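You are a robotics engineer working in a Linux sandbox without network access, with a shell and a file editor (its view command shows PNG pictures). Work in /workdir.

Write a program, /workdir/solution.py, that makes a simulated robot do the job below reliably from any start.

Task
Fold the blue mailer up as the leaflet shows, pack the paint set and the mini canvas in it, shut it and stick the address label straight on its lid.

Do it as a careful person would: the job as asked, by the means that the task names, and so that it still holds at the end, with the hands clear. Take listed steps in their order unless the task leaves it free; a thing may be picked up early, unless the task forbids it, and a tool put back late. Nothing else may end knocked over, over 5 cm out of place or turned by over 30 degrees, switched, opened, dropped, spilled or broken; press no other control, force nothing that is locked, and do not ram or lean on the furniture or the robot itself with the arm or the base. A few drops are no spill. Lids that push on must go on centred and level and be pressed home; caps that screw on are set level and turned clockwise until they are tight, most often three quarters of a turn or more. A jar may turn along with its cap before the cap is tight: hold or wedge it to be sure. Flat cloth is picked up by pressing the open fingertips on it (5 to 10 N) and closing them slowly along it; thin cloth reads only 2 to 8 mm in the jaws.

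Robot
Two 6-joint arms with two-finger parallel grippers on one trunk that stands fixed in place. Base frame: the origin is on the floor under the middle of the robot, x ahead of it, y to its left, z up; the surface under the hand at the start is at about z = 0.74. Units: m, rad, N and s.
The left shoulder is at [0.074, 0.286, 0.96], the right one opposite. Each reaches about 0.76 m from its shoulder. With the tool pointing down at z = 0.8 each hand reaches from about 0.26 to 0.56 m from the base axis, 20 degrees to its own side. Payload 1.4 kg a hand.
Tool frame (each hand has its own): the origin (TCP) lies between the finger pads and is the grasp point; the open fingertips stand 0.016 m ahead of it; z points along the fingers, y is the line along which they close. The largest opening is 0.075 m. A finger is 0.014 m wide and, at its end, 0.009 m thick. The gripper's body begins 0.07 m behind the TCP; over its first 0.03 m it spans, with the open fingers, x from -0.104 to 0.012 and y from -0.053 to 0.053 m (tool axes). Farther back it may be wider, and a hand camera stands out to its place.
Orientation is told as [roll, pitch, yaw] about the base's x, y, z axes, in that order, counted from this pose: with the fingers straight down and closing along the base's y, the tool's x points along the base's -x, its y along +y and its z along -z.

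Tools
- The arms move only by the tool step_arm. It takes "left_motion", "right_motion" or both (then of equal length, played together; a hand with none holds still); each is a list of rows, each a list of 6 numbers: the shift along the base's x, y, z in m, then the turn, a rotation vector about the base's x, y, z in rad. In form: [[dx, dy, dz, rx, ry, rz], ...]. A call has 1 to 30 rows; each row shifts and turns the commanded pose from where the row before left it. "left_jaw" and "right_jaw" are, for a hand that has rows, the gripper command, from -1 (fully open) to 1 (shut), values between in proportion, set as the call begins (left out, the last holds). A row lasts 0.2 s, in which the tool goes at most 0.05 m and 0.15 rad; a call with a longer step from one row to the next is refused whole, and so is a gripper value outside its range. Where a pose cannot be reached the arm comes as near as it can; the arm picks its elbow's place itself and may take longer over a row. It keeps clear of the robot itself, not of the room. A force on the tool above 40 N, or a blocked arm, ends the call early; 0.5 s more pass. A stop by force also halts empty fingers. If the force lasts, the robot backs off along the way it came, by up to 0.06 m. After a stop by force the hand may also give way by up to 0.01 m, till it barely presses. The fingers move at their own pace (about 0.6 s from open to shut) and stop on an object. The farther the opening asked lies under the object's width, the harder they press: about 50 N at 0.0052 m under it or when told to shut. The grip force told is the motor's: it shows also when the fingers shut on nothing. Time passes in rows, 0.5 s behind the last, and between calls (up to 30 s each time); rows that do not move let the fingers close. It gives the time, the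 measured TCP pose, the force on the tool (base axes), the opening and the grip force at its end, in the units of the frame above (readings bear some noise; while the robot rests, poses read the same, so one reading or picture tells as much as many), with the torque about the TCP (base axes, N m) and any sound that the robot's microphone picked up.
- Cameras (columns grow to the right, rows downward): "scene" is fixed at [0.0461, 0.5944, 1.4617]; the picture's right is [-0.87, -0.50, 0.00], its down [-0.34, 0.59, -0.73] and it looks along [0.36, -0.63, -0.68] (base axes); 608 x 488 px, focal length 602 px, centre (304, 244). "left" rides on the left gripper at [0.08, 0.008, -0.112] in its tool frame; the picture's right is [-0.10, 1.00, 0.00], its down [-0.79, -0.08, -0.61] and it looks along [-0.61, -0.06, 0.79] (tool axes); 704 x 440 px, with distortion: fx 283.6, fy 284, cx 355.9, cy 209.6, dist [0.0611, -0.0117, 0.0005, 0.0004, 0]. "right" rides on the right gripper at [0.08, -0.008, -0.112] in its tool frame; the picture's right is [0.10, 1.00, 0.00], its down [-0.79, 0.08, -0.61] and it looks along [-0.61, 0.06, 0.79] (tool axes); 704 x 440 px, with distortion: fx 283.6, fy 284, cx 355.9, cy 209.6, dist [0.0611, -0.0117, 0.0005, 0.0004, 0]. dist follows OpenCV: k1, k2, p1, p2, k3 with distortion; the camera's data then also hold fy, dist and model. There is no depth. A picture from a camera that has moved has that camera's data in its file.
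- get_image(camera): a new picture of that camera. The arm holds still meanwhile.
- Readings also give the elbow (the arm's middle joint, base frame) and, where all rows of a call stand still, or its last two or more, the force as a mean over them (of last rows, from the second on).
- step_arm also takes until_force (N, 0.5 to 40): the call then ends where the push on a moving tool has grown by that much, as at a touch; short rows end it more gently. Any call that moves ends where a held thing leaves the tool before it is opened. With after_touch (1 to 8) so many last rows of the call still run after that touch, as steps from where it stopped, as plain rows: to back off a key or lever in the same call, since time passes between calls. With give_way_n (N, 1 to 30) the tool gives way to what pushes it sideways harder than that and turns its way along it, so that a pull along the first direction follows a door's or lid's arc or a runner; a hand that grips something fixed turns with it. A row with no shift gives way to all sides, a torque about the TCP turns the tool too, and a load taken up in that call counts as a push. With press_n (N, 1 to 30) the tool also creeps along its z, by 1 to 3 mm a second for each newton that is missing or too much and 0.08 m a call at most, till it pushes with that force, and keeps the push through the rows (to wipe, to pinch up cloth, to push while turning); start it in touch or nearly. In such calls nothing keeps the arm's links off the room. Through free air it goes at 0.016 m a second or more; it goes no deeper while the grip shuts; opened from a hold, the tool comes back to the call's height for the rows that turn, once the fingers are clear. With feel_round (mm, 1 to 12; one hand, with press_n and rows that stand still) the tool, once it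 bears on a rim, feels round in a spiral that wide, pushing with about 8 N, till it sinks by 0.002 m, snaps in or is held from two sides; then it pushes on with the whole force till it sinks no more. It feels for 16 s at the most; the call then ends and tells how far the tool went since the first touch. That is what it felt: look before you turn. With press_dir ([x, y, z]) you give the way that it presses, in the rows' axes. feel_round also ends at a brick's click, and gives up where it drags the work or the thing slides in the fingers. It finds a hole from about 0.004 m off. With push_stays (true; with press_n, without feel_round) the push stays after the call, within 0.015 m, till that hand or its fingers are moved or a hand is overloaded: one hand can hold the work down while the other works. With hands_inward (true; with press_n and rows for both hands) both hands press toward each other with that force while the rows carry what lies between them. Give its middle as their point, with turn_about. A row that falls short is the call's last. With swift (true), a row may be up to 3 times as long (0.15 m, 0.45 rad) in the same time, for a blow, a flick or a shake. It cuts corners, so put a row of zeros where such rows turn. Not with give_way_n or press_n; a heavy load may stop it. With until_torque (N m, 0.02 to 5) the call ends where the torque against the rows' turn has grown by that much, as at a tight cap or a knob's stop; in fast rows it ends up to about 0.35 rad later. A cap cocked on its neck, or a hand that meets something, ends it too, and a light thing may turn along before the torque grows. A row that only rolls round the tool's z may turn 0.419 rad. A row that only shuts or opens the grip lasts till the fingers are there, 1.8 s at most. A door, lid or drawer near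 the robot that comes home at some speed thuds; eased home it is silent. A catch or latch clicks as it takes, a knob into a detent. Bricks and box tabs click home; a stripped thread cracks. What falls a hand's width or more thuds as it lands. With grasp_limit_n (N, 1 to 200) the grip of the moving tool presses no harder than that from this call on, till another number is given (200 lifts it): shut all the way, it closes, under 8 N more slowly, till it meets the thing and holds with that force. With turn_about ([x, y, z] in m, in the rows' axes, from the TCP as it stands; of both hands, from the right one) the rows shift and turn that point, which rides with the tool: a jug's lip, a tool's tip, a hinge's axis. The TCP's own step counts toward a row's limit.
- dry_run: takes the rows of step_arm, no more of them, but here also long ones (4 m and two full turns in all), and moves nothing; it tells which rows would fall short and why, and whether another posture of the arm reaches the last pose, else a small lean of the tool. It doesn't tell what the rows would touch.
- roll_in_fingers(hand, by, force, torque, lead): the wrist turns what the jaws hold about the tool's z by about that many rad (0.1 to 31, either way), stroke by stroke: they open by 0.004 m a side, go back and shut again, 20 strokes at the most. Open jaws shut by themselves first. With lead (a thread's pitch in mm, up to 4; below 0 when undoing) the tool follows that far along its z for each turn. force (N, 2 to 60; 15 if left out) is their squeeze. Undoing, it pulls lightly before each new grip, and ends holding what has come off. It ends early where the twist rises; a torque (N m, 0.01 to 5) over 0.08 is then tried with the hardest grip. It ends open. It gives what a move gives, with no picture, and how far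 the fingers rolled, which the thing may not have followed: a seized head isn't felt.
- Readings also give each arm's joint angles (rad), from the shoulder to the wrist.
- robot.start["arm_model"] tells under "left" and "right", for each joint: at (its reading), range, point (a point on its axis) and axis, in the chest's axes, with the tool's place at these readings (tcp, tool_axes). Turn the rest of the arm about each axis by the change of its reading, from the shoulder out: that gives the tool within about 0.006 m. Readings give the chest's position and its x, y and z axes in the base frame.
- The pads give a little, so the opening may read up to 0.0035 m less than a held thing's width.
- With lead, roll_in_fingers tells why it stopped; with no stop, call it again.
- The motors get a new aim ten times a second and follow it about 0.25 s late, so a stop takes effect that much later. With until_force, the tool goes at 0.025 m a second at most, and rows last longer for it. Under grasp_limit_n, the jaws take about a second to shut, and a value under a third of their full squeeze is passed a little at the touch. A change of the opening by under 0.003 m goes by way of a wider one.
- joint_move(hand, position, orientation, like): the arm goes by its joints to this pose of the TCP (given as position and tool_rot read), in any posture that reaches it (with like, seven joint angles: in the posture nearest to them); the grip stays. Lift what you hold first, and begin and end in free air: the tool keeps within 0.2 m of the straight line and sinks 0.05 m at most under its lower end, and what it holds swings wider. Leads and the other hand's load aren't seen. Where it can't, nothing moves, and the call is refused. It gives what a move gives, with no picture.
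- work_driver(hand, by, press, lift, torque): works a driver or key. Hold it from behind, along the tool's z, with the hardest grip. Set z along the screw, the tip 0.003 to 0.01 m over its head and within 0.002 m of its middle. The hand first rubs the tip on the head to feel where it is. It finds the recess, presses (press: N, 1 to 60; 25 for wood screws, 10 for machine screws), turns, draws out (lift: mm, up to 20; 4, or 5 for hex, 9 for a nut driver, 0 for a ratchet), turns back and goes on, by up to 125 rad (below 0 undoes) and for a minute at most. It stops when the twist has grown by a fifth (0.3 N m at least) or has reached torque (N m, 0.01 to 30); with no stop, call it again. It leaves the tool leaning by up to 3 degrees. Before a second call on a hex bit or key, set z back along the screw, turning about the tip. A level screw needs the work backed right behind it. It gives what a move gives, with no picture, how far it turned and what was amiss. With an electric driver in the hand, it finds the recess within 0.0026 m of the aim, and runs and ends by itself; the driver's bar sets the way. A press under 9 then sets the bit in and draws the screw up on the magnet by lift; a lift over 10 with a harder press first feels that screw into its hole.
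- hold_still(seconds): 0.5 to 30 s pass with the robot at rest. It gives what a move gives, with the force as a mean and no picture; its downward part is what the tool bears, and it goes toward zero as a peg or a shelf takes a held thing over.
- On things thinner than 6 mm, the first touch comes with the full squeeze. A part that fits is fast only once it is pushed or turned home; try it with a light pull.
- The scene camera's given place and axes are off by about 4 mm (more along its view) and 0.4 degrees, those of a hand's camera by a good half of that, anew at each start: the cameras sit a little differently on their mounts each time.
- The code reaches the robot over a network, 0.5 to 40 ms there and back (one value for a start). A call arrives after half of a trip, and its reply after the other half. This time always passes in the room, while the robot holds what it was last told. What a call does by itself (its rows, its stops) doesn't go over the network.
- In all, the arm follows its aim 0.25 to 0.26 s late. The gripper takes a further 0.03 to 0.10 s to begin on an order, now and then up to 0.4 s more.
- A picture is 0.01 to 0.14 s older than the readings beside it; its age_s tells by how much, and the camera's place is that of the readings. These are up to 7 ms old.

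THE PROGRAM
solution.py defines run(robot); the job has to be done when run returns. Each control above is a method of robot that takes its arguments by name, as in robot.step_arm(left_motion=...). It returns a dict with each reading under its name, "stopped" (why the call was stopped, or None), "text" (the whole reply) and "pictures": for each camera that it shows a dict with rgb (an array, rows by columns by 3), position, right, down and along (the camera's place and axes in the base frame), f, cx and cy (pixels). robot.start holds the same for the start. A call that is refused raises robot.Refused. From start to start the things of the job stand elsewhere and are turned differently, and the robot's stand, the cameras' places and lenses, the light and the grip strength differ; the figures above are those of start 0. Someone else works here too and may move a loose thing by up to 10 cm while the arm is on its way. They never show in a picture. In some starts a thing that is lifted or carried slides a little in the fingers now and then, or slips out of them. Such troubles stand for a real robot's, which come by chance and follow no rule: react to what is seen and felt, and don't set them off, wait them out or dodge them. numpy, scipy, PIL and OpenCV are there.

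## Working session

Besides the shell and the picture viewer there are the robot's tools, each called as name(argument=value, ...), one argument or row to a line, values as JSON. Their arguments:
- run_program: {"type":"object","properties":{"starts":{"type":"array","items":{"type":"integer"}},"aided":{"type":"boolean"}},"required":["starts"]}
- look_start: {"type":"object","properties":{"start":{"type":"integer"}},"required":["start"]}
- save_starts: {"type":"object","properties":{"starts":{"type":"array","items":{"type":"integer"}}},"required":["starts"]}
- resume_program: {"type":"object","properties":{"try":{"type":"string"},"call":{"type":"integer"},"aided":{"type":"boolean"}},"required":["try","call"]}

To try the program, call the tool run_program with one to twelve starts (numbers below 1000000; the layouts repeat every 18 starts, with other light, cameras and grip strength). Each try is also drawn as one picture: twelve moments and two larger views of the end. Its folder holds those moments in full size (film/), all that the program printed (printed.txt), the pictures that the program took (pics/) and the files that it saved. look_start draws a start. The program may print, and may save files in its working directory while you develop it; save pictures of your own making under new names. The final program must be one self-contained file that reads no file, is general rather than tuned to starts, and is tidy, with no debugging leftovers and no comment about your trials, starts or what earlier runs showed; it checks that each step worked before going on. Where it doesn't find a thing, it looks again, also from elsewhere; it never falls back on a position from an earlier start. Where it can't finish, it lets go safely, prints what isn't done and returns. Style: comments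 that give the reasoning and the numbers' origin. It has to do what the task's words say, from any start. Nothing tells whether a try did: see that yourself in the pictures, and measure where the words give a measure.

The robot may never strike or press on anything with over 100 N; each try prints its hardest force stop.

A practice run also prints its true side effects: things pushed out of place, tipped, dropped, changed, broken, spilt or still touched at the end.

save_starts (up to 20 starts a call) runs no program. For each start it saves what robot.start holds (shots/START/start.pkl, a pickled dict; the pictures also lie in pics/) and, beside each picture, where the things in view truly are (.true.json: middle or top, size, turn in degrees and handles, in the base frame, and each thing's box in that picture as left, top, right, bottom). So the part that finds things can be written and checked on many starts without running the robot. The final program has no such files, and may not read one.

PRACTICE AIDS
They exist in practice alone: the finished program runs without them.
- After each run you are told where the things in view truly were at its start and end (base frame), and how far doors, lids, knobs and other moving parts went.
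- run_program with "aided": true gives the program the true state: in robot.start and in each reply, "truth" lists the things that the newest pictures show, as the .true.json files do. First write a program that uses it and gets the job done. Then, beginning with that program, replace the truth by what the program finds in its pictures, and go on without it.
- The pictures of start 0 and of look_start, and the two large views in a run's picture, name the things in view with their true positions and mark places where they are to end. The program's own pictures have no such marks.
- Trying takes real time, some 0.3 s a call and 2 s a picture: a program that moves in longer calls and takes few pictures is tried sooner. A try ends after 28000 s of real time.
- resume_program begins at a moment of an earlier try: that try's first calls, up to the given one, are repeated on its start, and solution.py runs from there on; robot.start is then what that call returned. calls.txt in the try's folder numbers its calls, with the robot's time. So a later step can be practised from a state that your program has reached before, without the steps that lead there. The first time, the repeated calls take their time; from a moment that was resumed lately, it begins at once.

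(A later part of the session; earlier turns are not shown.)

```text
truly, parts that move: blue mailer right inner wall turns from 90 (shut) to 0 (open) degrees: -0 at the start, -0.3 to 102.6 on the way, 98.2 at the end; blue mailer right wall top turns from 90 (shut) to 0 (open) degrees: -0 at the start, -0 to 100.5 on the way, 81 at the end; blue mailer front wall turns from 90 (shut) to 0 (open) degrees: -0 at the start, -0 to 157.6 on the way, 87.6 at the end; blue mailer right outer wall turns from 90 (shut) to 0 (open) degrees: -0 at the start, -0.3 to 90.5 on the way, 89.5 at the end; blue mailer right front ear turns from 90 (shut) to 0 (open) degrees: -0 at the start, -67.6 to 142.6 on the way, 89.4 at the end; blue mailer right back ear turns from 90 (shut) to 0 (open) degrees: -0 at the start, -78.8 to 145.4 on the way, 89.4 at the end; blue mailer left front ear turns from 90 (shut) to 0 (open) degrees: -0 at the start, -67.6 to 142.7 on the way, 89.4 at the end; blue mailer right lid wing turns from 90 (shut) to 0 (open) degrees: -0 at the start, -0 to 161 on the way, 95.1 at the end
EXC

start 68: the program ran to its end; ended at 1181 s after 798 calls; force stops 4, the hardest at 53 N; side effects: none; picture: runs/085_start68/film.png
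truly, at the start (base frame, m): blue mailer middle [0.22, -0.174, 0.741], turned -87.0 degrees; paint set middle [0.475, -0.437, 0.749], turned -171.0 degrees; blue mailer inside top [0.224, -0.174, 0.743], turned -87.0 degrees; mini canvas middle [0.24, -0.451, 0.748], turned 67.0 degrees; address label middle [0.404, 0.236, 0.815], turned -128.0 degrees; easel cheek middle [0.281, -0.558, 0.827], turned -90.0 degrees; blue mailer left inner wall middle [0.211, 0.008, 0.741], turned to -0.0 degrees (shut 90.0, open 0.0); blue mailer left wall top middle [0.213, -0.024, 0.741], turned to -0.0 degrees (shut 90.0, open 0.0); blue mailer left back ear middle [0.292, -0.065, 0.741], turned to 0.0 degrees (shut 90.0, open 0.0); blue mailer left outer wall middle [0.214, -0.057, 0.741], turned to -0.0 degrees (shut 90.0, open 0.0); easel cheek middle [0.281, -0.6, 0.827], turned -90.0 degrees; blue mailer left lid wing middle [0.37, -0.069, 0.741], turned to 0.0 degrees (shut 90.0, open 0.0); blue mailer left front ear middle [0.138, -0.072, 0.741], turned to -0.0 degrees (shut 90.0, open 0.0); blue mailer right inner wall middle [0.229, -0.357, 0.741], turned to -0.0 degrees (shut 90.0, open 0.0); blue mailer back wall middle [0.298, -0.171, 0.741], turned to -0.0 degrees (shut 90.0, open 0.0); blue mailer right wall top middle [0.227, -0.325, 0.741], turned to -0.0 degrees (shut 90.0, open 0.0)
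truly, at the end (base frame, m): blue mailer middle [0.385, -0.122, 0.741], turned -90.0 degrees; paint set middle [0.479, -0.481, 0.749], turned 60.0 degrees; blue mailer inside top [0.389, -0.122, 0.743], turned -90.0 degrees; mini canvas middle [0.338, -0.481, 0.748], turned 0.0 degrees; address label middle [0.404, 0.236, 0.815], turned -128.0 degrees; easel cheek middle [0.281, -0.558, 0.827], turned -90.0 degrees; easel cheek middle [0.281, -0.6, 0.827], turned -90.0 degrees; easel parts holder middle [0.28, -0.6, 0.749], turned -90.0 degrees; blue mailer right wall top middle [0.384, -0.247, 0.791], turned to 34.9 degrees (shut 90.0, open 0.0); cross bar middle [0.28, -0.642, 0.764], turned 0.0 degrees; blue mailer right inner wall middle [0.384, -0.221, 0.808], turned to 65.8 degrees (shut 90.0, open 0.0); blue mailer right outer wall middle [0.384, -0.228, 0.765], turned to 51.6 degrees (shut 90.0, open 0.0); blue mailer right lid wing middle [0.498, -0.199, 0.826], turned to 89.3 degrees (shut 90.0, open 0.0); blue mailer right back ear middle [0.425, -0.209, 0.775], turned to 82.9 degrees (shut 90.0, open 0.0); leaflet middle [0.648, -0.715, 0.873], turned -90.0 degrees; blue mailer right front ear middle [0.355, -0.208, 0.771], turned to 85.5 degrees (shut 90.0, open 0.0)
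truly, parts that move: blue mailer left inner wall turns from 90 (shut) to 0 (open) degrees: -0 at the start, -0 to 115.1 on the way, 63.5 at the end; blue mailer left wall top turns from 90 (shut) to 0 (open) degrees: -0 at the start, -0 to 111.3 on the way, 51.7 at the end; blue mailer left back ear turns from 90 (shut) to 0 (open) degrees: 0 at the start, -34.6 to 140.5 on the way, 78.7 at the end; blue mailer left outer wall turns from 90 (shut) to 0 (open) degrees: -0 at the start, -0.3 to 90.4 on the way, 52 at the end; blue mailer left lid wing turns from 90 (shut) to 0 (open) degrees: 0 at the start, 0 to 161.8 on the way, 88.4 at the end; blue mailer left front ear turns from 90 (shut) to 0 (open) degrees: -0 at the start, -61.4 to 141.6 on the way, 83.3 at the end; blue mailer right inner wall turns from 90 (shut) to 0 (open) degrees: -0 at the start, -0.3 to 111.1 on the way, 65.8 at the end; blue mailer back wall turns from 90 (shut) to 0 (open) degrees: -0 at the start, -0.1 to 149.9 on the way, 67.4 at the end
EXC

start 69: the program ran to its end; ended at 687 s after 492 calls; force stops 4, the hardest at 53 N; side effects: post mailer front is still touched; picture: runs/085_start69/film.png
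truly, at the start (base frame, m): blue mailer middle [0.393, 0.046, 0.742], turned 68.0 degrees; paint set middle [0.235, -0.211, 0.749], turned 154.0 degrees; blue mailer inside top [0.39, 0.047, 0.743], turned 68.0 degrees; mini canvas middle [0.36, -0.314, 0.748], turned -110.0 degrees; address label middle [0.283, 0.324, 0.815], turned -66.0 degrees; blue mailer lid middle [0.249, 0.103, 0.742], turned to -0.0 degrees (shut 90.0, open 0.0); blue mailer tuck flap middle [0.181, 0.13, 0.742], turned to 0.0 degrees (shut 90.0, open 0.0); blue mailer back wall middle [0.32, 0.074, 0.742], turned to -0.0 degrees (shut 90.0, open 0.0); blue mailer left inner wall middle [0.326, -0.125, 0.742], turned to -0.0 degrees (shut 90.0, open 0.0); blue mailer left wall top middle [0.338, -0.095, 0.742], turned to -0.0 degrees (shut 90.0, open 0.0); blue mailer left lid wing middle [0.213, 0.011, 0.742], turned to -0.0 degrees (shut 90.0, open 0.0); blue mailer right lid wing middle [0.285, 0.194, 0.742], turned to -0.0 degrees (shut 90.0, open 0.0); blue mailer left back ear middle [0.283, -0.025, 0.742], turned to -0.0 degrees (shut 90.0, open 0.0); blue mailer left outer wall middle [0.35, -0.064, 0.742], turned to -0.0 degrees (shut 90.0, open 0.0); blue mailer right back ear middle [0.361, 0.173, 0.742], turned to -0.0 degrees (shut 90.0, open 0.0); blue mailer left front ear middle [0.426, -0.082, 0.742], turned to -0.0 degrees (shut 90.0, open 0.0)
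truly, at the end (base frame, m): blue mailer middle [0.393, 0.046, 0.827], turned -4.0 degrees; paint set middle [0.235, -0.211, 0.749], turned 154.0 degrees; blue mailer inside top [0.393, 0.05, 0.827], turned -4.0 degrees; mini canvas middle [0.36, -0.314, 0.748], turned -110.0 degrees; address label middle [0.283, 0.324, 0.815], turned -66.0 degrees; blue mailer front wall middle [0.389, -0.004, 0.874], turned to 59.2 degrees (shut 90.0, open 0.0); blue mailer left front ear middle [0.303, 0.024, 0.877], turned to 82.9 degrees (shut 90.0, open 0.0); blue mailer left outer wall middle [0.275, 0.056, 0.831], turned to 5.5 degrees (shut 90.0, open 0.0); blue mailer right front ear middle [0.478, 0.01, 0.876], turned to 83.5 degrees (shut 90.0, open 0.0); blue mailer left inner wall middle [0.242, 0.072, 0.865], turned to 25.1 degrees (shut 90.0, open 0.0); blue mailer left lid wing middle [0.327, 0.203, 0.831], turned to 87.4 degrees (shut 90.0, open 0.0); blue mailer back wall middle [0.398, 0.12, 0.809], turned to 22.4 degrees (shut 90.0, open 0.0); blue mailer left back ear middle [0.292, 0.127, 0.81], turned to 1.2 degrees (shut 90.0, open 0.0); blue mailer lid middle [0.404, 0.197, 0.81], turned to -0.3 degrees (shut 90.0, open 0.0); blue mailer right lid wing middle [0.478, 0.191, 0.83], turned to 97.6 degrees (shut 90.0, open 0.0); blue mailer right outer wall middle [0.51, 0.036, 0.827], turned to 0.7 degrees (shut 90.0, open 0.0)
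truly, parts that move: blue mailer lid turns from 90 (shut) to 0 (open) degrees: -0 at the start, -0.7 to 10.1 on the way, -0.3 at the end; blue mailer tuck flap turns from 90 (shut) to 0 (open) degrees: 0 at the start, 0 to 123.9 on the way, 42.2 at the end; blue mailer back wall turns from 90 (shut) to 0 (open) degrees: -0 at the start, -0.2 to 66.8 on the way, 22.4 at the end; blue mailer left inner wall turns from 90 (shut) to 0 (open) degrees: -0 at the start, -0.9 to 78.4 on the way, 25.1 at the end; blue mailer left wall top turns from 90 (shut) to 0 (open) degrees: -0 at the start, -0.1 to 109.8 on the way, 55 at the end; blue mailer left lid wing turns from 90 (shut) to 0 (open) degrees: -0 at the start, -0 to 160.3 on the way, 87.4 at the end; blue mailer right lid wing turns from 90 (shut) to 0 (open) degrees: -0 at the start, -0 to 163.8 on the way, 97.6 at the end; blue mailer left back ear turns from 90 (shut) to 0 (open) degrees: -0 at the start, -0 to 1.2 on the way, 1.2 at the end
EXC

start 70: the program ran to its end; ended at 1137 s after 796 calls; force stops 3, the hardest at 40 N; side effects: none; picture: runs/085_start70/film.png
truly, at the start (base frame, m): blue mailer middle [0.376, 0.03, 0.742], turned -41.0 degrees; paint set middle [0.457, -0.311, 0.749], turned 2.0 degrees; blue mailer inside top [0.379, 0.033, 0.743], turned -41.0 degrees; mini canvas middle [0.296, -0.157, 0.748], turned -93.0 degrees; address label middle [0.376, 0.307, 0.815], turned -63.0 degrees; blue mailer left outer wall middle [0.287, 0.107, 0.742], turned to -0.1 degrees (shut 90.0, open 0.0); blue mailer left back ear middle [0.346, 0.158, 0.742], turned to 0.0 degrees (shut 90.0, open 0.0); blue mailer left wall top middle [0.262, 0.129, 0.742],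 turned to -0.0 degrees (shut 90.0, open 0.0); blue mailer left inner wall middle [0.238, 0.15, 0.742], turned to -0.0 degrees (shut 90.0, open 0.0); blue mailer left front ear middle [0.246, 0.041, 0.742], turned to -0.0 degrees (shut 90.0, open 0.0); blue mailer right front ear middle [0.406, -0.098, 0.742], turned to -0.0 degrees (shut 90.0, open 0.0); blue mailer back wall middle [0.428, 0.09, 0.742], turned to -0.1 degrees (shut 90.0, open 0.0); blue mailer left lid wing middle [0.404, 0.212, 0.742], turned to -0.0 degrees (shut 90.0, open 0.0); blue mailer front wall middle [0.325, -0.029, 0.742], turned to -0.0 degrees (shut 90.0, open 0.0); blue mailer lid middle [0.478, 0.148, 0.742], turned to -0.0 degrees (shut 90.0, open 0.0); blue mailer right outer wall middle [0.466, -0.047, 0.742], turned to -0.0 degrees (shut 90.0, open 0.0)
truly, at the end (base frame, m): blue mailer middle [0.499, -0.029, 0.741], turned 98.0 degrees; paint set middle [0.457, -0.311, 0.749], turned 2.0 degrees; blue mailer inside top [0.495, -0.03, 0.743], turned 98.0 degrees; mini canvas middle [0.292, -0.16, 0.748], turned -89.0 degrees; address label middle [0.376, 0.307, 0.815], turned -63.0 degrees; blue mailer left wall top middle [0.511, -0.114, 0.801], turned to 76.6 degrees (shut 90.0, open 0.0); blue mailer tuck flap middle [0.306, -0.057, 0.807], turned to 23.0 degrees (shut 90.0, open 0.0); blue mailer right lid wing middle [0.366, 0.028, 0.816], turned to 95.6 degrees (shut 90.0, open 0.0); blue mailer left inner wall middle [0.51, -0.11, 0.773], turned to 102.5 degrees (shut 90.0, open 0.0); blue mailer left outer wall middle [0.511, -0.117, 0.771], turned to 89.6 degrees (shut 90.0, open 0.0); blue mailer left front ear middle [0.542, -0.109, 0.772], turned to 89.3 degrees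 (shut 90.0, open 0.0); blue mailer left back ear middle [0.468, -0.12, 0.776], turned to 89.5 degrees (shut 90.0, open 0.0); blue mailer lid middle [0.376, -0.047, 0.795], turned to -61.2 degrees (shut 90.0, open 0.0); blue mailer left lid wing middle [0.388, -0.124, 0.816], turned to 87.4 degrees (shut 90.0, open 0.0); blue mailer front wall middle [0.551, -0.022, 0.77], turned to 81.8 degrees (shut 90.0, open 0.0); blue mailer back wall middle [0.437, -0.038, 0.768], turned to 62.4 degrees (shut 90.0, open 0.0)
truly, parts that move: blue mailer left outer wall turns from 90 (shut) to 0 (open) degrees: -0.1 at the start, -1.3 to 90.6 on the way, 89.6 at the end; blue mailer left back ear turns from 90 (shut) to 0 (open) degrees: 0 at the start, -78.5 to 145.2 on the way, 89.5 at the end; blue mailer left wall top turns from 90 (shut) to 0 (open) degrees: -0 at the start, -0.1 to 106.2 on the way, 76.6 at the end; blue mailer left inner wall turns from 90 (shut) to 0 (open) degrees: -0 at the start, -0.4 to 111.8 on the way, 102.5 at the end; blue mailer left front ear turns from 90 (shut) to 0 (open) degrees: -0 at the start, -50.9 to 142.9 on the way, 89.3 at the end; blue mailer right front ear turns from 90 (shut) to 0 (open) degrees: -0 at the start, -50.9 to 143.3 on the way, 89.3 at the end; blue mailer back wall turns from 90 (shut) to 0 (open) degrees: -0.1 at the start, -0.2 to 162.5 on the way, 62.4 at the end; blue mailer left lid wing turns from 90 (shut) to 0 (open) degrees: -0 at the start, -0 to 160.7 on the way, 87.4 at the end
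EXC

start 71: the program ran to its end; ended at 585 s after 447 calls; force stops 1, the hardest at 40 N; side effects: none; picture: runs/085_start71/film.png
truly, at the start (base frame, m): blue mailer middle [0.281, -0.039, 0.741], turned -74.0 degrees; paint set middle [0.353, -0.39, 0.749], turned 86.0 degrees; blue mailer inside top [0.284, -0.038, 0.743], turned -74.0 degrees; mini canvas middle [0.249, -0.421, 0.748], turned -129.0 degrees; address label middle [0.276, 0.237, 0.815], turned -84.0 degrees; blue mailer left outer wall middle [0.248, 0.074, 0.741], turned to -0.0 degrees (shut 90.0, open 0.0); blue mailer left back ear middle [0.325, 0.084, 0.741], turned to 0.0 degrees (shut 90.0, open 0.0); blue mailer back wall middle [0.356, -0.017, 0.741], turned to -0.0 degrees (shut 90.0, open 0.0); blue mailer left wall top middle [0.238, 0.106, 0.741], turned to -0.0 degrees (shut 90.0, open 0.0); blue mailer left front ear middle [0.177, 0.041, 0.741], turned to -0.0 degrees (shut 90.0, open 0.0); blue mailer front wall middle [0.205, -0.061, 0.741], turned to 0.0 degrees (shut 90.0, open 0.0); easel cheek middle [0.281, -0.558, 0.827], turned -90.0 degrees; blue mailer left inner wall middle [0.23, 0.136, 0.741], turned to -0.0 degrees (shut 90.0, open 0.0); blue mailer left lid wing middle [0.402, 0.099, 0.741], turned to 0.0 degrees (shut 90.0, open 0.0); blue mailer lid middle [0.43, 0.004, 0.741], turned to -0.0 degrees (shut 90.0, open 0.0); blue mailer right inner wall middle [0.332, -0.215, 0.741], turned to -0.0 degrees (shut 90.0, open 0.0)
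truly, at the end (base frame, m): blue mailer middle [0.369, -0.006, 0.742], turned -40.0 degrees; paint set middle [0.366, -0.48, 0.749], turned 180.0 degrees; blue mailer inside top [0.372, -0.003, 0.743], turned -40.0 degrees; mini canvas middle [0.249, -0.421, 0.748], turned -129.0 degrees; address label middle [0.276, 0.237, 0.815], turned -84.0 degrees; easel cheek middle [0.281, -0.558, 0.827], turned -90.0 degrees; easel cheek middle [0.281, -0.6, 0.827], turned -90.0 degrees; easel parts holder middle [0.28, -0.6, 0.749], turned -90.0 degrees; cross bar middle [0.28, -0.642, 0.764], turned 0.0 degrees; label feeder middle [0.324, 0.242, 0.777], turned -84.0 degrees; easel foot middle [0.275, -0.785, 0.752], turned -90.0 degrees; leaflet middle [0.648, -0.715, 0.873], turned -90.0 degrees; blue mailer left lid wing middle [0.409, 0.163, 0.763], turned to 88.2 degrees (shut 90.0, open 0.0); blue mailer left inner wall middle [0.252, 0.091, 0.775], turned to 39.8 degrees (shut 90.0, open 0.0); blue mailer left back ear middle [0.337, 0.121, 0.742], turned to 1.1 degrees (shut 90.0, open 0.0); blue mailer right inner wall middle [0.486, -0.104, 0.775], turned to 39.7 degrees (shut 90.0, open 0.0)
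truly, parts that move: blue mailer left outer wall turns from 90 (shut) to 0 (open) degrees: -0 at the start, -0.3 to 0.9 on the way, -0 at the end; blue mailer left back ear turns from 90 (shut) to 0 (open) degrees: 0 at the start, 0 to 1.1 on the way, 1.1 at the end; blue mailer back wall turns from 90 (shut) to 0 (open) degrees: -0 at the start, -0.1 to 3.1 on the way, -0 at the end; blue mailer left wall top turns from 90 (shut) to 0 (open) degrees: -0 at the start, -0 to 99.5 on the way, 49.7 at the end; blue mailer left front ear turns from 90 (shut) to 0 (open) degrees: -0 at the start, -72.6 to 0.7 on the way, -40.7 at the end; blue mailer front wall turns from 90 (shut) to 0 (open) degrees: 0 at the start, 0 to 159.1 on the way, 90.1 at the end; blue mailer left inner wall turns from 90 (shut) to 0 (open) degrees: -0 at the start, -0.4 to 78.3 on the way, 39.8 at the end; blue mailer left lid wing turns from 90 (shut) to 0 (open) degrees: 0 at the start, 0 to 155.5 on the way, 88.2 at the end
EXC

start 72: the program ran to its end; ended at 728 s after 526 calls; force stops 7, the hardest at 45 N; side effects: none; picture: runs/085_start72/film.png
truly, at the start (base frame, m): blue mailer middle [0.345, -0.013, 0.742], turned -101.0 degrees; paint set middle [0.382, -0.266, 0.751], turned 119.0 degrees; blue mailer inside top [0.349, -0.014, 0.743], turned -101.0 degrees; mini canvas middle [0.498, -0.33, 0.748], turned 44.0 degrees; address label middle [0.452, 0.339, 0.815], turned -77.0 degrees; blue mailer left front ear middle [0.289, 0.106, 0.742], turned to -0.0 degrees (shut 90.0, open 0.0); blue mailer right inner wall middle [0.31, -0.192, 0.742], turned to -0.0 degrees (shut 90.0, open 0.0); blue mailer left outer wall middle [0.367, 0.103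, 0.742], turned to -0.0 degrees (shut 90.0, open 0.0); blue mailer left wall top middle [0.374, 0.135, 0.742], turned to -0.0 degrees (shut 90.0, open 0.0); blue mailer right wall top middle [0.316, -0.161, 0.742], turned to -0.0 degrees (shut 90.0, open 0.0); blue mailer left inner wall middle [0.38, 0.167, 0.742], turned to -0.0 degrees (shut 90.0, open 0.0); blue mailer right outer wall middle [0.322, -0.129, 0.742], turned to 0.0 degrees (shut 90.0, open 0.0); blue mailer right back ear middle [0.4, -0.132, 0.741], turned to 0.0 degrees (shut 90.0, open 0.0); blue mailer front wall middle [0.268, 0.002, 0.742], turned to -0.0 degrees (shut 90.0, open 0.0); blue mailer left back ear middle [0.441, 0.077, 0.741], turned to 0.0 degrees (shut 90.0, open 0.0); blue mailer right front ear middle [0.249, -0.102, 0.742], turned to -0.0 degrees (shut 90.0, open 0.0)
truly, at the end (base frame, m): blue mailer middle [0.375, -0.084, 0.742], turned -115.0 degrees; paint set middle [0.517, -0.477, 0.749], turned -91.0 degrees; blue mailer inside top [0.379, -0.085, 0.743], turned -115.0 degrees; mini canvas middle [0.438, -0.38, 0.748], turned -30.0 degrees; address label middle [0.452, 0.339, 0.815], turned -77.0 degrees; easel cheek middle [0.331, -0.458, 0.827], turned -90.0 degrees; easel cheek middle [0.331, -0.5, 0.827], turned -90.0 degrees; easel parts holder middle [0.33, -0.5, 0.749], turned -90.0 degrees; blue mailer right lid wing middle [0.484, -0.217, 0.763], turned to 95.7 degrees (shut 90.0, open 0.0); blue mailer right back ear middle [0.4, -0.212, 0.742], turned to 0.6 degrees (shut 90.0, open 0.0); cross bar middle [0.33, -0.542, 0.764], turned 0.0 degrees; blue mailer right inner wall middle [0.311, -0.222, 0.775], turned to 38.2 degrees (shut 90.0, open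 0.0); blue mailer right wall top middle [0.312, -0.219, 0.744], turned to 50.4 degrees (shut 90.0, open 0.0); blue mailer right outer wall middle [0.325, -0.19, 0.742], turned to -0.0 degrees (shut 90.0, open 0.0); blue mailer tuck flap middle [0.569, -0.174, 0.765], turned to 63.9 degrees (shut 90.0, open 0.0); blue mailer lid middle [0.516, -0.15, 0.742], turned to 0.0 degrees (shut 90.0, open 0.0)
truly, parts that move: blue mailer left front ear turns from 90 (shut) to 0 (open) degrees: -0 at the start, -71.8 to 0.4 on the way, -40.2 at the end; blue mailer right inner wall turns from 90 (shut) to 0 (open) degrees: -0 at the start, -0.5 to 77.9 on the way, 38.2 at the end; blue mailer left outer wall turns from 90 (shut) to 0 (open) degrees: -0 at the start, -0.3 to 1.5 on the way, 0.3 at the end; blue mailer left wall top turns from 90 (shut) to 0 (open) degrees: -0 at the start, -0 to 100.3 on the way, 49.5 at the end; blue mailer right wall top turns from 90 (shut) to 0 (open) degrees: -0 at the start, -0 to 102 on the way, 50.4 at the end; blue mailer left inner wall turns from 90 (shut) to 0 (open) degrees: -0 at the start, -0.1 to 74.8 on the way, 36.1 at the end; blue mailer right outer wall turns from 90 (shut) to 0 (open) degrees: 0 at the start, -0.3 to 1.4 on the way, -0 at the end; blue mailer right back ear turns from 90 (shut) to 0 (open) degrees: 0 at the start, 0 to 0.7 on the way, 0.6 at the end
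EXC

start 73: the program ran to its end; ended at 766 s after 552 calls; force stops 5, the hardest at 41 N; side effects: none; picture: runs/085_start73/film.png
truly, at the start (base frame, m): blue mailer middle [0.409, -0.075, 0.742], turned -122.0 degrees; paint set middle [0.563, -0.297, 0.751], turned 105.0 degrees; blue mailer inside top [0.412, -0.078, 0.743], turned -122.0 degrees; mini canvas middle [0.362, -0.344, 0.748], turned -175.0 degrees; address label middle [0.458, 0.213, 0.815], turned -119.0 degrees; blue mailer front wall middle [0.343, -0.033, 0.741], turned to 0.0 degrees (shut 90.0, open 0.0); blue mailer left front ear middle [0.401, 0.056, 0.742], turned to -0.0 degrees (shut 90.0, open 0.0); blue mailer right front ear middle [0.287, -0.124, 0.741], turned to 0.0 degrees (shut 90.0, open 0.0); blue mailer right inner wall middle [0.311, -0.23, 0.742], turned to -0.0 degrees (shut 90.0, open 0.0); blue mailer right wall top middle [0.328, -0.203, 0.742], turned to -0.0 degrees (shut 90.0, open 0.0); blue mailer right outer wall middle [0.346, -0.175, 0.741], turned to 0.0 degrees (shut 90.0, open 0.0); blue mailer left outer wall middle [0.472, 0.024, 0.742], turned to -0.0 degrees (shut 90.0, open 0.0); blue mailer right back ear middle [0.417, -0.206, 0.741], turned to 0.0 degrees (shut 90.0, open 0.0); blue mailer left wall top middle [0.49, 0.052, 0.742], turned to -0.0 degrees (shut 90.0, open 0.0); blue mailer left inner wall middle [0.507, 0.079, 0.742], turned to -0.0 degrees (shut 90.0, open 0.0); blue mailer back wall middle [0.475, -0.118, 0.742], turned to 0.0 degrees (shut 90.0, open 0.0)
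truly, at the end (base frame, m): blue mailer middle [0.387, -0.067, 0.741], turned 67.0 degrees; paint set middle [0.53, -0.481, 0.749], turned -120.0 degrees; blue mailer inside top [0.384, -0.066, 0.743], turned 67.0 degrees; mini canvas middle [0.352, -0.463, 0.748], turned -150.0 degrees; address label middle [0.458, 0.213, 0.815], turned -119.0 degrees; easel cheek middle [0.381, -0.558, 0.827], turned -90.0 degrees; easel cheek middle [0.381, -0.6, 0.827], turned -90.0 degrees; easel parts holder middle [0.38, -0.6, 0.749], turned -90.0 degrees; cross bar middle [0.38, -0.642, 0.764], turned 0.0 degrees; blue mailer left inner wall middle [0.328, -0.209, 0.777], turned to 26.3 degrees (shut 90.0, open 0.0); blue mailer left wall top middle [0.33, -0.205, 0.745], turned to 58.3 degrees (shut 90.0, open 0.0); blue mailer left outer wall middle [0.342, -0.176, 0.742], turned to 0.9 degrees (shut 90.0, open 0.0); blue mailer left front ear middle [0.38, -0.159, 0.77], turned to 82.5 degrees (shut 90.0, open 0.0); blue mailer left back ear middle [0.324, -0.141, 0.77], turned to 70.1 degrees (shut 90.0, open 0.0); easel foot middle [0.375, -0.785, 0.752], turned -90.0 degrees; blue mailer left lid wing middle [0.285, -0.109, 0.845], turned to 88.5 degrees (shut 90.0, open 0.0)
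truly, parts that move: blue mailer front wall turns from 90 (shut) to 0 (open) degrees: 0 at the start, 0 to 152.4 on the way, 87.7 at the end; blue mailer left front ear turns from 90 (shut) to 0 (open) degrees: -0 at the start, -50.2 to 146.5 on the way, 82.5 at the end; blue mailer right front ear turns from 90 (shut) to 0 (open) degrees: 0 at the start, -50.2 to 144.5 on the way, 85.3 at the end; blue mailer right inner wall turns from 90 (shut) to 0 (open) degrees: -0 at the start, -0.1 to 80.5 on the way, 38.5 at the end; blue mailer right wall top turns from 90 (shut) to 0 (open) degrees: -0 at the start, -0 to 101.6 on the way, 49 at the end; blue mailer right outer wall turns from 90 (shut) to 0 (open) degrees: 0 at the start, -0.3 to 1.1 on the way, 0.2 at the end; blue mailer left outer wall turns from 90 (shut) to 0 (open) degrees: -0 at the start, -0.3 to 1.6 on the way, 0.9 at the end; blue mailer right back ear turns from 90 (shut) to 0 (open) degrees: 0 at the start, -78.8 to 0.9 on the way, -44.9 at the end
EXC

start 74: the program ran to its end; ended at 1169 s after 779 calls; force stops 2, the hardest at 40 N; side effects: none; picture: runs/085_start74/film.png
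truly, at the start (base frame, m): blue mailer middle [0.362, -0.122, 0.742], turned -110.0 degrees; paint set middle [0.399, -0.403, 0.749], turned 56.0 degrees; blue mailer inside top [0.365, -0.123, 0.743], turned -110.0 degrees; mini canvas middle [0.26, -0.441, 0.748], turned -75.0 degrees; address label middle [0.471, 0.217, 0.815], turned -59.0 degrees; blue mailer left front ear middle [0.326, 0.004, 0.742], turned to -0.0 degrees (shut 90.0, open 0.0); blue mailer front wall middle [0.288, -0.095, 0.742], turned to -0.0 degrees (shut 90.0, open 0.0); blue mailer left outer wall middle [0.403, -0.011, 0.742], turned to -0.0 degrees (shut 90.0, open 0.0); blue mailer left wall top middle [0.414, 0.019, 0.742], turned to -0.0 degrees (shut 90.0, open 0.0); blue mailer right wall top middle [0.309, -0.263, 0.742], turned to -0.0 degrees (shut 90.0, open 0.0); blue mailer right inner wall middle [0.298, -0.293, 0.742], turned to -0.0 degrees (shut 90.0, open 0.0); blue mailer left inner wall middle [0.425, 0.049, 0.742], turned to -0.0 degrees (shut 90.0, open 0.0); blue mailer right outer wall middle [0.32, -0.233, 0.742], turned to -0.0 degrees (shut 90.0, open 0.0); blue mailer right front ear middle [0.252, -0.195, 0.742], turned to -0.0 degrees (shut 90.0, open 0.0); blue mailer right back ear middle [0.397, -0.248, 0.742], turned to -0.0 degrees (shut 90.0, open 0.0); blue mailer left back ear middle [0.471, -0.049, 0.742], turned to -0.0 degrees (shut 90.0, open 0.0)
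truly, at the end (base frame, m): blue mailer middle [0.406, 0.042, 0.741], turned 125.0 degrees; blue mailer inside top [0.403, 0.039, 0.743], turned 125.0 degrees; address label middle [0.392, 0.053, 0.801], turned -55.0 degrees; easel cheek middle [0.331, -0.558, 0.827], turned -90.0 degrees; easel cheek middle [0.331, -0.6, 0.827], turned -90.0 degrees; easel parts holder middle [0.33, -0.6, 0.749], turned -90.0 degrees; cross bar middle [0.33, -0.642, 0.764], turned 0.0 degrees; blue mailer right wall top middle [0.357, 0.111, 0.801], turned to 83.7 degrees (shut 90.0, open 0.0); label feeder middle [0.512, 0.242, 0.777], turned -59.0 degrees; blue mailer right outer wall middle [0.355, 0.114, 0.771], turned to 89.6 degrees (shut 90.0, open 0.0); blue mailer right inner wall middle [0.359, 0.108, 0.773], turned to 95.5 degrees (shut 90.0, open 0.0); blue mailer right lid wing middle [0.362, 0.103, 0.778], turned to 92.8 degrees (shut 90.0, open 0.0); easel foot middle [0.325, -0.785, 0.752], turned -90.0 degrees; blue mailer lid middle [0.406, 0.042, 0.799], turned to 90.3 degrees (shut 90.0, open 0.0); blue mailer tuck flap middle [0.444, 0.069, 0.772], turned to 89.2 degrees (shut 90.0, open 0.0); blue mailer front wall middle [0.447, 0.071, 0.771], turned to 87.6 degrees (shut 90.0, open 0.0)
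truly, parts that move: blue mailer left front ear turns from 90 (shut) to 0 (open) degrees: -0 at the start, -73.5 to 143.3 on the way, 89.4 at the end; blue mailer front wall turns from 90 (shut) to 0 (open) degrees: -0 at the start, -0 to 159.9 on the way, 87.6 at the end; blue mailer left outer wall turns from 90 (shut) to 0 (open) degrees: -0 at the start, -0.3 to 90.4 on the way, 89.6 at the end; blue mailer left wall top turns from 90 (shut) to 0 (open) degrees: -0 at the start, -0.1 to 111.9 on the way, 83.9 at the end; blue mailer right wall top turns from 90 (shut) to 0 (open) degrees: -0 at the start, -0 to 102.6 on the way, 83.7 at the end; blue mailer right inner wall turns from 90 (shut) to 0 (open) degrees: -0 at the start, -0.5 to 109.4 on the way, 95.5 at the end; blue mailer left inner wall turns from 90 (shut) to 0 (open) degrees: -0 at the start, -0.8 to 108.7 on the way, 95.4 at the end; blue mailer right outer wall turns from 90 (shut) to 0 (open) degrees: -0 at the start, -0.4 to 90.4 on the way, 89.6 at the end
```

```bash
cd /workdir; mkdir -p old/src_085; cp src/* x.py old/src_085/; ./f '== mark|!!' | awk '/^##/{printf "\n%s ",$2;next} /== mark/{printf "%s ",$3;next} {printf "| %s ",$0}' | cut -c1-600
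```

```text
085_start65 a b c d | !! left hand out of reach, approached as far as the arm can: row 2 (row 2: the arm would meet the other arm; short by 0.005 m and 0.035 rad) | !! the jaws lost the side wall f g h | !! right hand out of reach, approached as far as the arm can: row 12 (row 12: the arm would meet the other arm; short by 0.017 m and 0.052 r | !! right hand out of reach, approached as far as the arm can: row 10 (row 10: the arm would meet the other arm; short by 0.005 m and 0.0 rad | <run_path>.Trouble: there is no room to shut the lid 
085_start66 a | !! stopped in row 4 (right hand):  at 49 N (the readings are from after the stop); the commanded pose is now the measured one b c d | !! the left hand can't reach [0.41 0.05 0.86] | !! stopped in row 3 (left hand):  at 52 N (the readings are from after the stop); the commanded pose is now the measured one | <run_path>.Trouble: there is no room to roll a side wall over 
085_start67 a b c d | !! the left hand can't reach [0.43 0.07 0.86] f g h | <run_path>.Trouble: there is no room to shut the lid 
085_start68 a | !! the canvas isn't in the hand b | !! stopped in row 3 (right hand):  at 42 N (the readings are from after the stop); the commanded pose is now the measured one c d | !! right hand out of reach, approached as far as the arm can: row 1 (row 1: the arm would meet the other arm; short by 0.005 m and 0.035 rad | !! stopped in row 3 (right hand):  at 53 N (the readings are from after the stop); the commanded pose is now the measured one | <run_path>.Trouble: there is no room to roll a side wall over 
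085_start69 a b | !! stopped in row 3 (right hand):  at 40 N (the readings are from after the stop); the commanded pose is now the measured one | !! stopped in row 3 (right hand):  at 44 N (the readings are from after the stop); the commanded pose is now the measured one | !! stopped in row 3 (right hand):  at 48 N (the readings are from after the stop); the commanded pose is now the measured one | !! stopped in row 3 (right hand):  at 53 N (the readings are from after the stop); the commanded pose is now the measured one | <run_path>.Trouble: it didn't work to fold the back wall 
085_start70 a b c d | !! the left hand can't reach [0.46 0.1 0.86] f | !! the jaws missed the tuck flap | !! the jaws missed the tuck flap | !! the jaws missed the tuck flap | !! the jaws missed the tuck flap | !! the jaws missed the tuck flap | <run_path>.Trouble: it didn't work to bend the tuck flap 
085_start71 a b | !! right hand out of reach, approached as far as the arm can: row 2 (row 2: the arm would meet the other arm; short by 0.003 m and 0.087 rad | <run_path>.Trouble: there is no room to turn a front ear in 
085_start72 a | !! the paint set isn't in the hand b | !! right hand out of reach, approached as far as the arm can: row 2 (row 2: the arm would meet the other arm; short by 0.004 m and 0.122 rad | <run_path>.Trouble: there is no room to turn a front ear in 
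085_start73 a b c | !! right hand out of reach, approached as far as the arm can: row 21 (row 21: the arm would meet the other arm; short by 0.004 m and 0.122 r | <run_path>.Trouble: there is no room to turn a back ear in 
085_start74 a b c d | !! the left hand can't reach [0.37 0.09 0.86] f | !! left hand out of reach, approached as far as the arm can: row 10 (row 10: the arm would meet the other arm; short by 0.01 m and 0.087 rad g h i j 
```

```bash
cd /workdir; ./o | awk '/^## /{p=($2~/start74/)} p' | sed -n '/mark d/,$p' | cut -c1-170
```

```text
== mark d 521
 t 751 cpu 34
-- roll a side wall over right (16, -1, 0) (('floor', 43, 15), (20, 18), 60)
 look liw=24 low=30 lwt=53 [0.429, -0.04] 101.0 
 rolled [88.4, 93.9, 50.0] 23.5 2 1 [50. 20. -2.] 27 
 borne [88.6, 98.2, 48.2] 27.9 25 13 [49. 20. -2.] 28 
 swung [89.4, 95.6, 65.4] 20.9 8 4 0 
 clamp 5.0 [89.8, 76.9, 92.3] 14.5 42 10 0 
 ease 8.6 [89.9, 76.4, 93.1] 14.1 42 10 0 
 drag [89.8, 70.1, 108.7] 10.2 15 22 0 
 clamp 12.0 [89.5, 92.3, 87.0] 12.5 0 -2 0 heard: click
 ease 8.4 [89.9, 92.8, 87.7] 9.7 6 0 0 
 look lbe=89 lfe=89 liw=87 low=90 lwt=92 rlw=93 [0.432, -0.039] 100.0 
station [0.43 0. ] 122 [21.3] 29.243
 look rbe=78 rwt=47 [0.43, 0.001] 121.0 
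-- roll a side wall over left (16, 1, 7) (('floor', -28, -20), (180, 27), 180)
!! the left hand can't reach [0.37 0.09 0.86]
 look rbe=85 riw=35 row=29 rwt=50 [0.43, -0.008] 120.0 
-- roll a side wall over left (16, 1, 0) (-15, (0, 0), 0)
settle [ -9.11 -16.88 -21.87]
 rolled [88.2, 89.3, 58.6] 26.0 13 0 [-84. -9. 52.] 28 
 borne [88.4, 92.3, 55.1] 26.4 10 16 [-84. -9. 52.] 28 
 swung [89.0, 94.9, 66.6] 20.8 0 4 1 
 clamp 5.0 [89.9, 70.7, 109.4] 8.8 39 10 1 
 ease 8.6 [89.2, 70.1, 100.1] 18.1 6 5 1 
 drag [89.6, 81.1, 99.2] 9.3 10 12 1 heard: click
 look l=-55 rbe=89 rfe=89 riw=98 row=90 rwt=81 [0.444, -0.003] 119.0 
== mark f 631
 t 918 cpu 44
-- bend the tuck flap left (25, 1, -15) ((-1, -35), (145, 28), 90)
!! left hand out of reach, approached as far as the arm can: row 10 (row 10: the arm would meet the other arm; short by 0.01 m and 0.087 rad)
 look liw=101 lwt=78 [0.444, -0.003] 119.0 
station [0.44 0.04] 118 [25.2] 28.0
 look [0.442, 0.036] 119.0 
station [0.42 0.05] 118 [25.2] 26.414
 look riw=96 rwt=83 [0.423, 0.055] 119.0 
-- bend the tuck flap left (25, 1, -15) ((-1, -35), (145, 28), 90)
 tuck [ 27.6 137.8 57.7] [4. 3. 4.] 1.9 57 bw=85 l=-93 tf=130 [0.424, 0.056] 119.0 1 
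 look l=-60 tf=77 [0.424, 0.057] 119.0 
== mark g 674
 t 988 cpu 51
-- pack the paint set right (1, -12)
 was [-1.69 0.81] 0.266
 find paint set [0.399, -0.403, 0.749] 56.0 0 True [-390.2 244.88 0. ]
 was [0.19 3.47] -1.0
 find paint set [0.42, 0.055, 0.752] 118.0 0 True packed [0.19 4.47 0. ]
 look [0.424, 0.057] 119.0 
-- pack the canvas right (1, -12)
 was [2.36 2.03] 179.315
 find canvas [0.26, -0.441, 0.748] -75.0 0 True [-356.05 384.87 0. ]
 was [2.81 2.01] 0.0
 find canvas [0.42, 0.058, 0.769] 119.0 0 True packed [2.81 3.01 0. ]
 look [0.423, 0.056] 118.0 
== mark h 703
 t 1033 cpu 55
station [0.41 0.04] 125 [15.79] 26.732
 look [0.407, 0.043] 125.0 
-- shut the lid left (25, -1, 15) ((-1, -25), (145, 28), 90)
 over [84.9, 52.4, 76.9, 88.8, 92.8, 88.4] [ -7. 106.] [-1. 0. 3.] 74 0 [1. 0.] 
 insist [84.9, 47.5, 76.8, 88.8, 92.8, 88.4] [ 5. 103.] [3. 1. 0.] 74 0 [1. 0.] 
 tuck 136 None 50 [0.91 0.01 0.4 ] [84.9, 43.9, 82.7, 88.8, 92.8, 88.4] [ 5. 106.] [-4. -0. 1.] 50 1 [ 1. -1.] 
 tuck 137 98 42 [-0.14 -1.66 0.79] [84.9, 47.5, 94.5, 88.8, 92.8, 88.4] [ 2. 105.] [-1. -2. 3.] 42 0 [ 1. -1.] 
 tuck 138 118 34 [-0.21 0.34 -0.34] [84.9, 51.9, 121.0, 88.8, 92.8, 88.4] [ 4. 103.] [-2. -7. 2.] 34 2 [1. 0.] 
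 tuck 148 118 34 [-0.06 1.36 0.38] [84.9, 56.5, 121.2, 88.9, 92.8, 88.4] [-2. 95.] [4. 1. 3.] 34 1 [1. 0.] 
 tuck 158 116 35 [ 0.22 1.47 -0.37] [84.9, 67.1, 121.2, 88.9, 92.8, 88.4] [-7. 85.] [4. 3. 2.] 34 2 [1. 1.] 
 open [84.9, 71.7, 102.0, 89.0, 92.8, 87.6] [-4. 79.] [-5. -1. 1.] 47 1 [1. 0.] 
 open [84.9, 75.2, 100.4, 89.0, 92.8, 87.6] [-4. 74.] [5. 6. 2.] 75 0 [1. 0.] 
 home 4 [84.9, 91.5, 88.2, 89.1, 92.8, 87.6] [-4. 59.] [-2. -3. 17.] 75 0 [1. 0.] 
 home 10 [84.9, 91.5, 88.1, 89.1, 92.8, 87.6] [-3. 56.] [-1. -0. 26.] 75 0 [1. 0.] 
 free [84.9, 89.8, 89.7, 89.1, 92.8, 87.6] [-13. 108.] [-0. -0. -2.] 75 0 [1. 0.] 
 look fw=88 liw=95 lwt=84 l=90 tf=90 [0.406, 0.044] 125.0 
== mark i 739
 t 1106 cpu 68
-- stick the label on right (0, 1, 35) (None, ((360.0), 30), 90)
 was [2.4 0.25] -0.579
 find label [0.471, 0.217, 0.815] -59.0 0 True [ 104.43 -152.47 0. ]
 above [ 16.96 3.25 145.64] [ 4. 4. -2.] 0.3 [ 17. -16. 131.] 179.0 38 [0.85, 0.893] 0 bw=91 
 laid [19.14 24.33 78.3 ] [-1. 0. 3.] 0.3 [18. 1. 74.] 0.0 20 [0.801, 0.827] 0 
 pinned [17.87 26.6 74.48] [1. 0. 0.] 0.3 [17. 4. 71.] 0.0 24 [0.798, 0.823] 0 l=92 
 back [18.44 60.79 77.13] [ 2. 1. -3.] 9.1 [17. 7. 62.] 0.0 9 [0.798, 0.807] 0 
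 free [ 18.08 59.53 128.5 ] [ 1. 0. -3.] 9.1 [15. 6. 62.] 0.0 1 [0.801, 0.802] 0 
 look [0.407, 0.042] 125.0 
-- press the label down left 90
 smooth [ 17.65 1.5 109.59] [ 6. -3. -1.] 9.9 [18. 6. 61.] 0.0 1 [0.8, 0.802] 0 
 look [0.406, 0.042] 125.0 
== mark j 778
 t 1170 cpu 72
 look [0.406, 0.042] 125.0 
```

View /workdir/runs/085_start74/film.png

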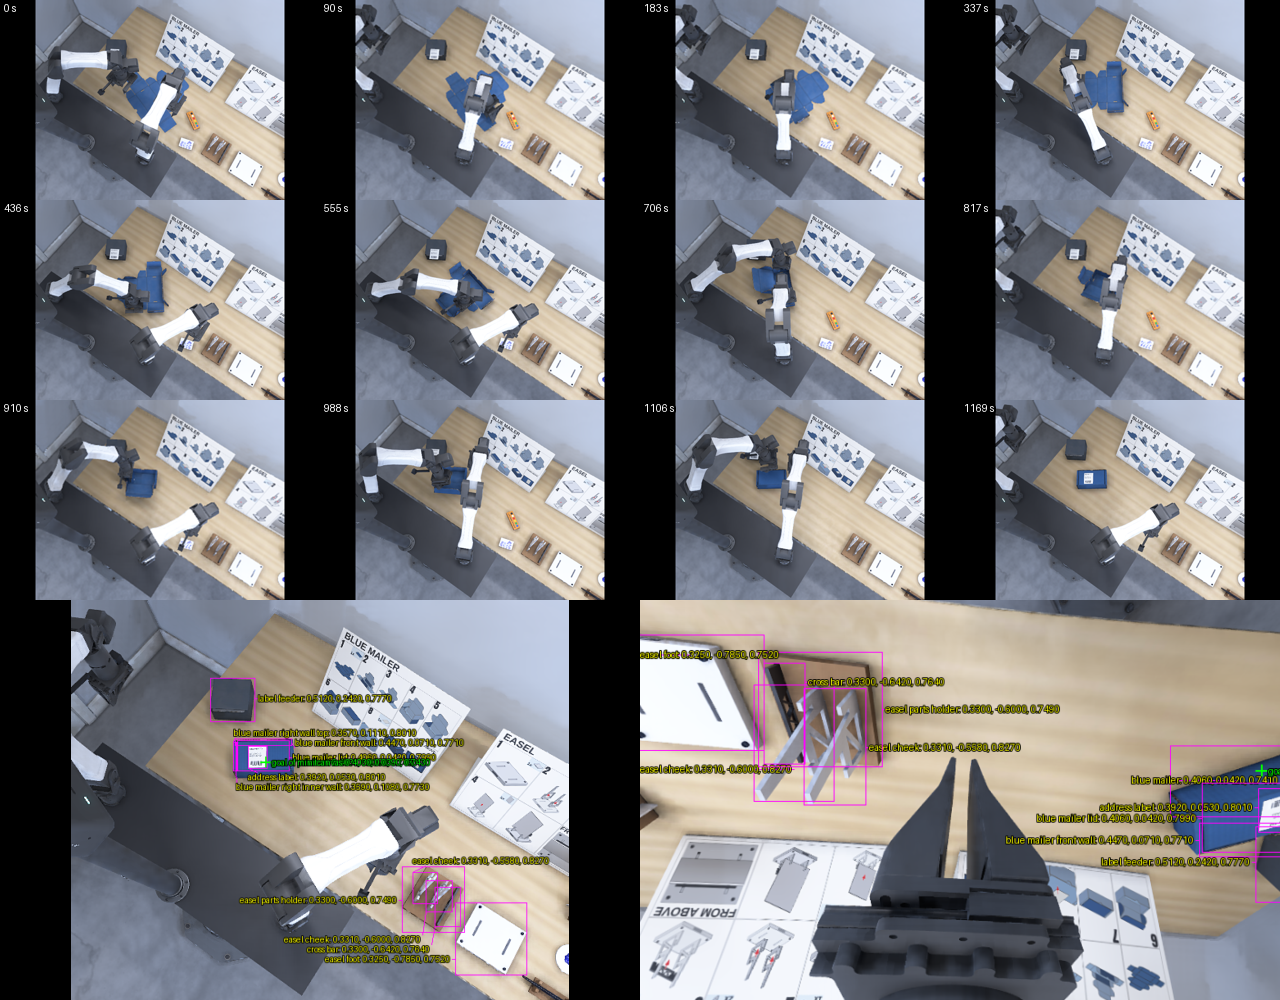

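```bash
cd /workdir; ./o | grep -E '^## |^station|^-- |!!|Trouble:|^aside' | sed 's/(np.float64//g; s/runs\///; s/ hand out of reach, approached as far as the arm can//; s/(the readings are.*//' | awk '/^station/{s=$0;next} {if($0~/^!!|Trouble/){if(l)print ls " || " l; print; l=""} else if($0~/^##/){print; l=""} else {l=$0; ls=s; s=""}}' | cut -c1-200
```

```text
## 085_start65
 || -- roll a side wall over left (26, 1, -7) (('floor', -28, -20), (180, 27), 180)
!! left: row 2 (row 2: the arm would meet the other arm; short by 0.005 m and 0.035 rad)
station [ 0.38 -0.13] 80 [20.38] 28.0 || -- roll a side wall over left (26, 1, -7) (('floor', -28, -20), (180, 27), 180)
!! the jaws lost the side wall
station [ 0.34 -0.07] 28 [15.79] 36.878 || -- shut the lid right (-25, 1, -15) ((1, 25), (35, 28), 225)
!! right: row 12 (row 12: the arm would meet the other arm; short by 0.017 m and 0.052 rad)
station [ 0.36 -0.05] 44 [15.79] 26.0 || -- shut the lid right (-25, 1, -15) ((1, -25), (35, 28), 135)
!! right: row 10 (row 10: the arm would meet the other arm; short by 0.005 m and 0.0 rad)
 || -- shut the lid right (-25, 1, -15) ((1, 25), (35, 28), 135)
<run_path>.Trouble: there is no room to shut the lid
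## 085_start66
 || -- crease the front flap right (30, -1)
!! stopped in row 4 (right hand): the force on the tool passed its limit at 49 N 
 || -- roll a side wall over left (16, 1, -7) (('floor', -28, 15), (160, 27), 120)
!! the left hand can't reach [0.41 0.05 0.86]
 || -- roll a side wall over right (26, -1, 0) (('floor', 43, -5), (-20, 27), -20)
!! stopped in row 3 (left hand): the force on the tool passed its limit at 52 N 
<run_path>.Trouble: there is no room to roll a side wall over
## 085_start67
 || -- roll a side wall over left (16, 1, -7) (('floor', -28, -20), (180, 27), 180)
!! the left hand can't reach [0.43 0.07 0.86]
 || -- pack the canvas right (-1, 12)
<run_path>.Trouble: there is no room to shut the lid
## 085_start68
 || aside canvas [ 0.24 -0.45] right (1, 12) [ 0.34 -0.48]
!! the canvas isn't in the hand
station [ 0.38 -0.09] 177 [11.21] 35.071 || -- fold the back wall right (25, 1, -20) (('floor', 25, -18), (-21.801, 10.770), 0)
!! stopped in row 3 (right hand): the force on the tool passed its limit at 42 N 
station [ 0.39 -0.04] -82 [ 13.82 -1000. ] 58.657 || -- roll a side wall over right (-16, -1, 25) (('floor', -28, 15), (160, 18), 180)
!! right: row 1 (row 1: the arm would meet the other arm; short by 0.005 m and 0.035 rad)
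 || -- roll a side wall over left (-8, 1, -25) (('floor', 28, -20), (-20, 18), -60)
!! stopped in row 3 (right hand): the force on the tool passed its limit at 53 N 
 || aside paint set [ 0.47 -0.43] right (-1, 0) [ 0.48 -0.48]
<run_path>.Trouble: there is no room to roll a side wall over
## 085_start69
station [ 0.36 -0.09] -2 [11.88] 44.413 || -- fold the back wall left (-25, -1, 20) (('floor', -45, -18), (-158.198, 10.770), 180)
!! stopped in row 3 (right hand): the force on the tool passed its limit at 40 N 
 || -- fold the back wall left (-25, -1, 20) (('floor', -25, -18), (-158.198, 10.770), 180)
!! stopped in row 3 (right hand): the force on the tool passed its limit at 44 N 
 || -- fold the back wall left (25, -1, 0) (('floor', -45, -18), (-21.801, 10.770), 180)
!! stopped in row 3 (right hand): the force on the tool passed its limit at 48 N 
 || -- fold the back wall left (-25, -1, 20) (('floor', -25, -18), (-158.198, 10.770), 180)
!! stopped in row 3 (right hand): the force on the tool passed its limit at 53 N 
<run_path>.Trouble: it didn't work to fold the back wall
## 085_start70
 || -- roll a side wall over left (-8, 1, -7) (('floor', -43, 15), (160, 18), 120)
!! the left hand can't reach [0.46 0.1 0.86]
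 || -- bend the tuck flap left (25, 1, 0) ((-1, -35), (180, 15), 0)
!! the jaws missed the tuck flap
 || -- bend the tuck flap right (-25, -1, 15) ((1, -35), (35, 15), 90)
!! the jaws missed the tuck flap
 || -- bend the tuck flap right (-25, -1, 0) ((1, -35), (0, 28), 90)
!! the jaws missed the tuck flap
 || -- bend the tuck flap left (-25, 1, -15) ((-1, -35), (180, 15), 0)
!! the jaws missed the tuck flap
 || -- bend the tuck flap left (25, 1, -15) ((-1, -35), (145, 15), 135)
!! the jaws missed the tuck flap
<run_path>.Trouble: it didn't work to bend the tuck flap
## 085_start71
station [ 0.38 -0.02] -36 [ 20.82 -1000. ] 31.889 || -- turn a front ear in right (-40.7, 0.022, 1, -7) ((('outer', -1), -118, 0), (0, 0), 270)
!! right: row 2 (row 2: the arm would meet the other arm; short by 0.003 m and 0.087 rad)
 || aside paint set [ 0.35 -0.39] right (1, 0) [ 0.36 -0.48]
<run_path>.Trouble: there is no room to turn a front ear in
## 085_start72
 || aside paint set [ 0.38 -0.26] right (1, 12) [ 0.52 -0.48]
!! the paint set isn't in the hand
station [ 0.39 -0.14] -49 [ 10.76 -1000. ] 33.414 || -- turn a front ear in right (-40.3, 0.022, 1, 0) ((('outer', -1), -118, 0), (0, 0), 270)
!! right: row 2 (row 2: the arm would meet the other arm; short by 0.004 m and 0.122 rad)
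station [ 0.38 -0.08] -115 [23.39] 35.56 || aside canvas [ 0.5 -0.33] right (-1, 0) [ 0.44 -0.38]
<run_path>.Trouble: there is no room to turn a front ear in
## 085_start73
station [ 0.4 -0.07] 134 [-1000. 22.03] 30.0 || -- turn a back ear in right (-5.0, 0.080, 1, -7) ((('outer', 1), 118, 0), (0, 0), 90)
!! right: row 21 (row 21: the arm would meet the other arm; short by 0.004 m and 0.122 rad)
station [ 0.38 -0.06] 67 [22.87] 34.414 || aside canvas [ 0.35 -0.34] right (1, 0) [ 0.34 -0.46]
<run_path>.Trouble: there is no room to turn a back ear in
## 085_start74
station [0.43 0. ] 122 [21.3] 29.243 || -- roll a side wall over left (16, 1, 7) (('floor', -28, -20), (180, 27), 180)
!! the left hand can't reach [0.37 0.09 0.86]
 || -- bend the tuck flap left (25, 1, -15) ((-1, -35), (145, 28), 90)
!! left: row 10 (row 10: the arm would meet the other arm; short by 0.01 m and 0.087 rad)
```

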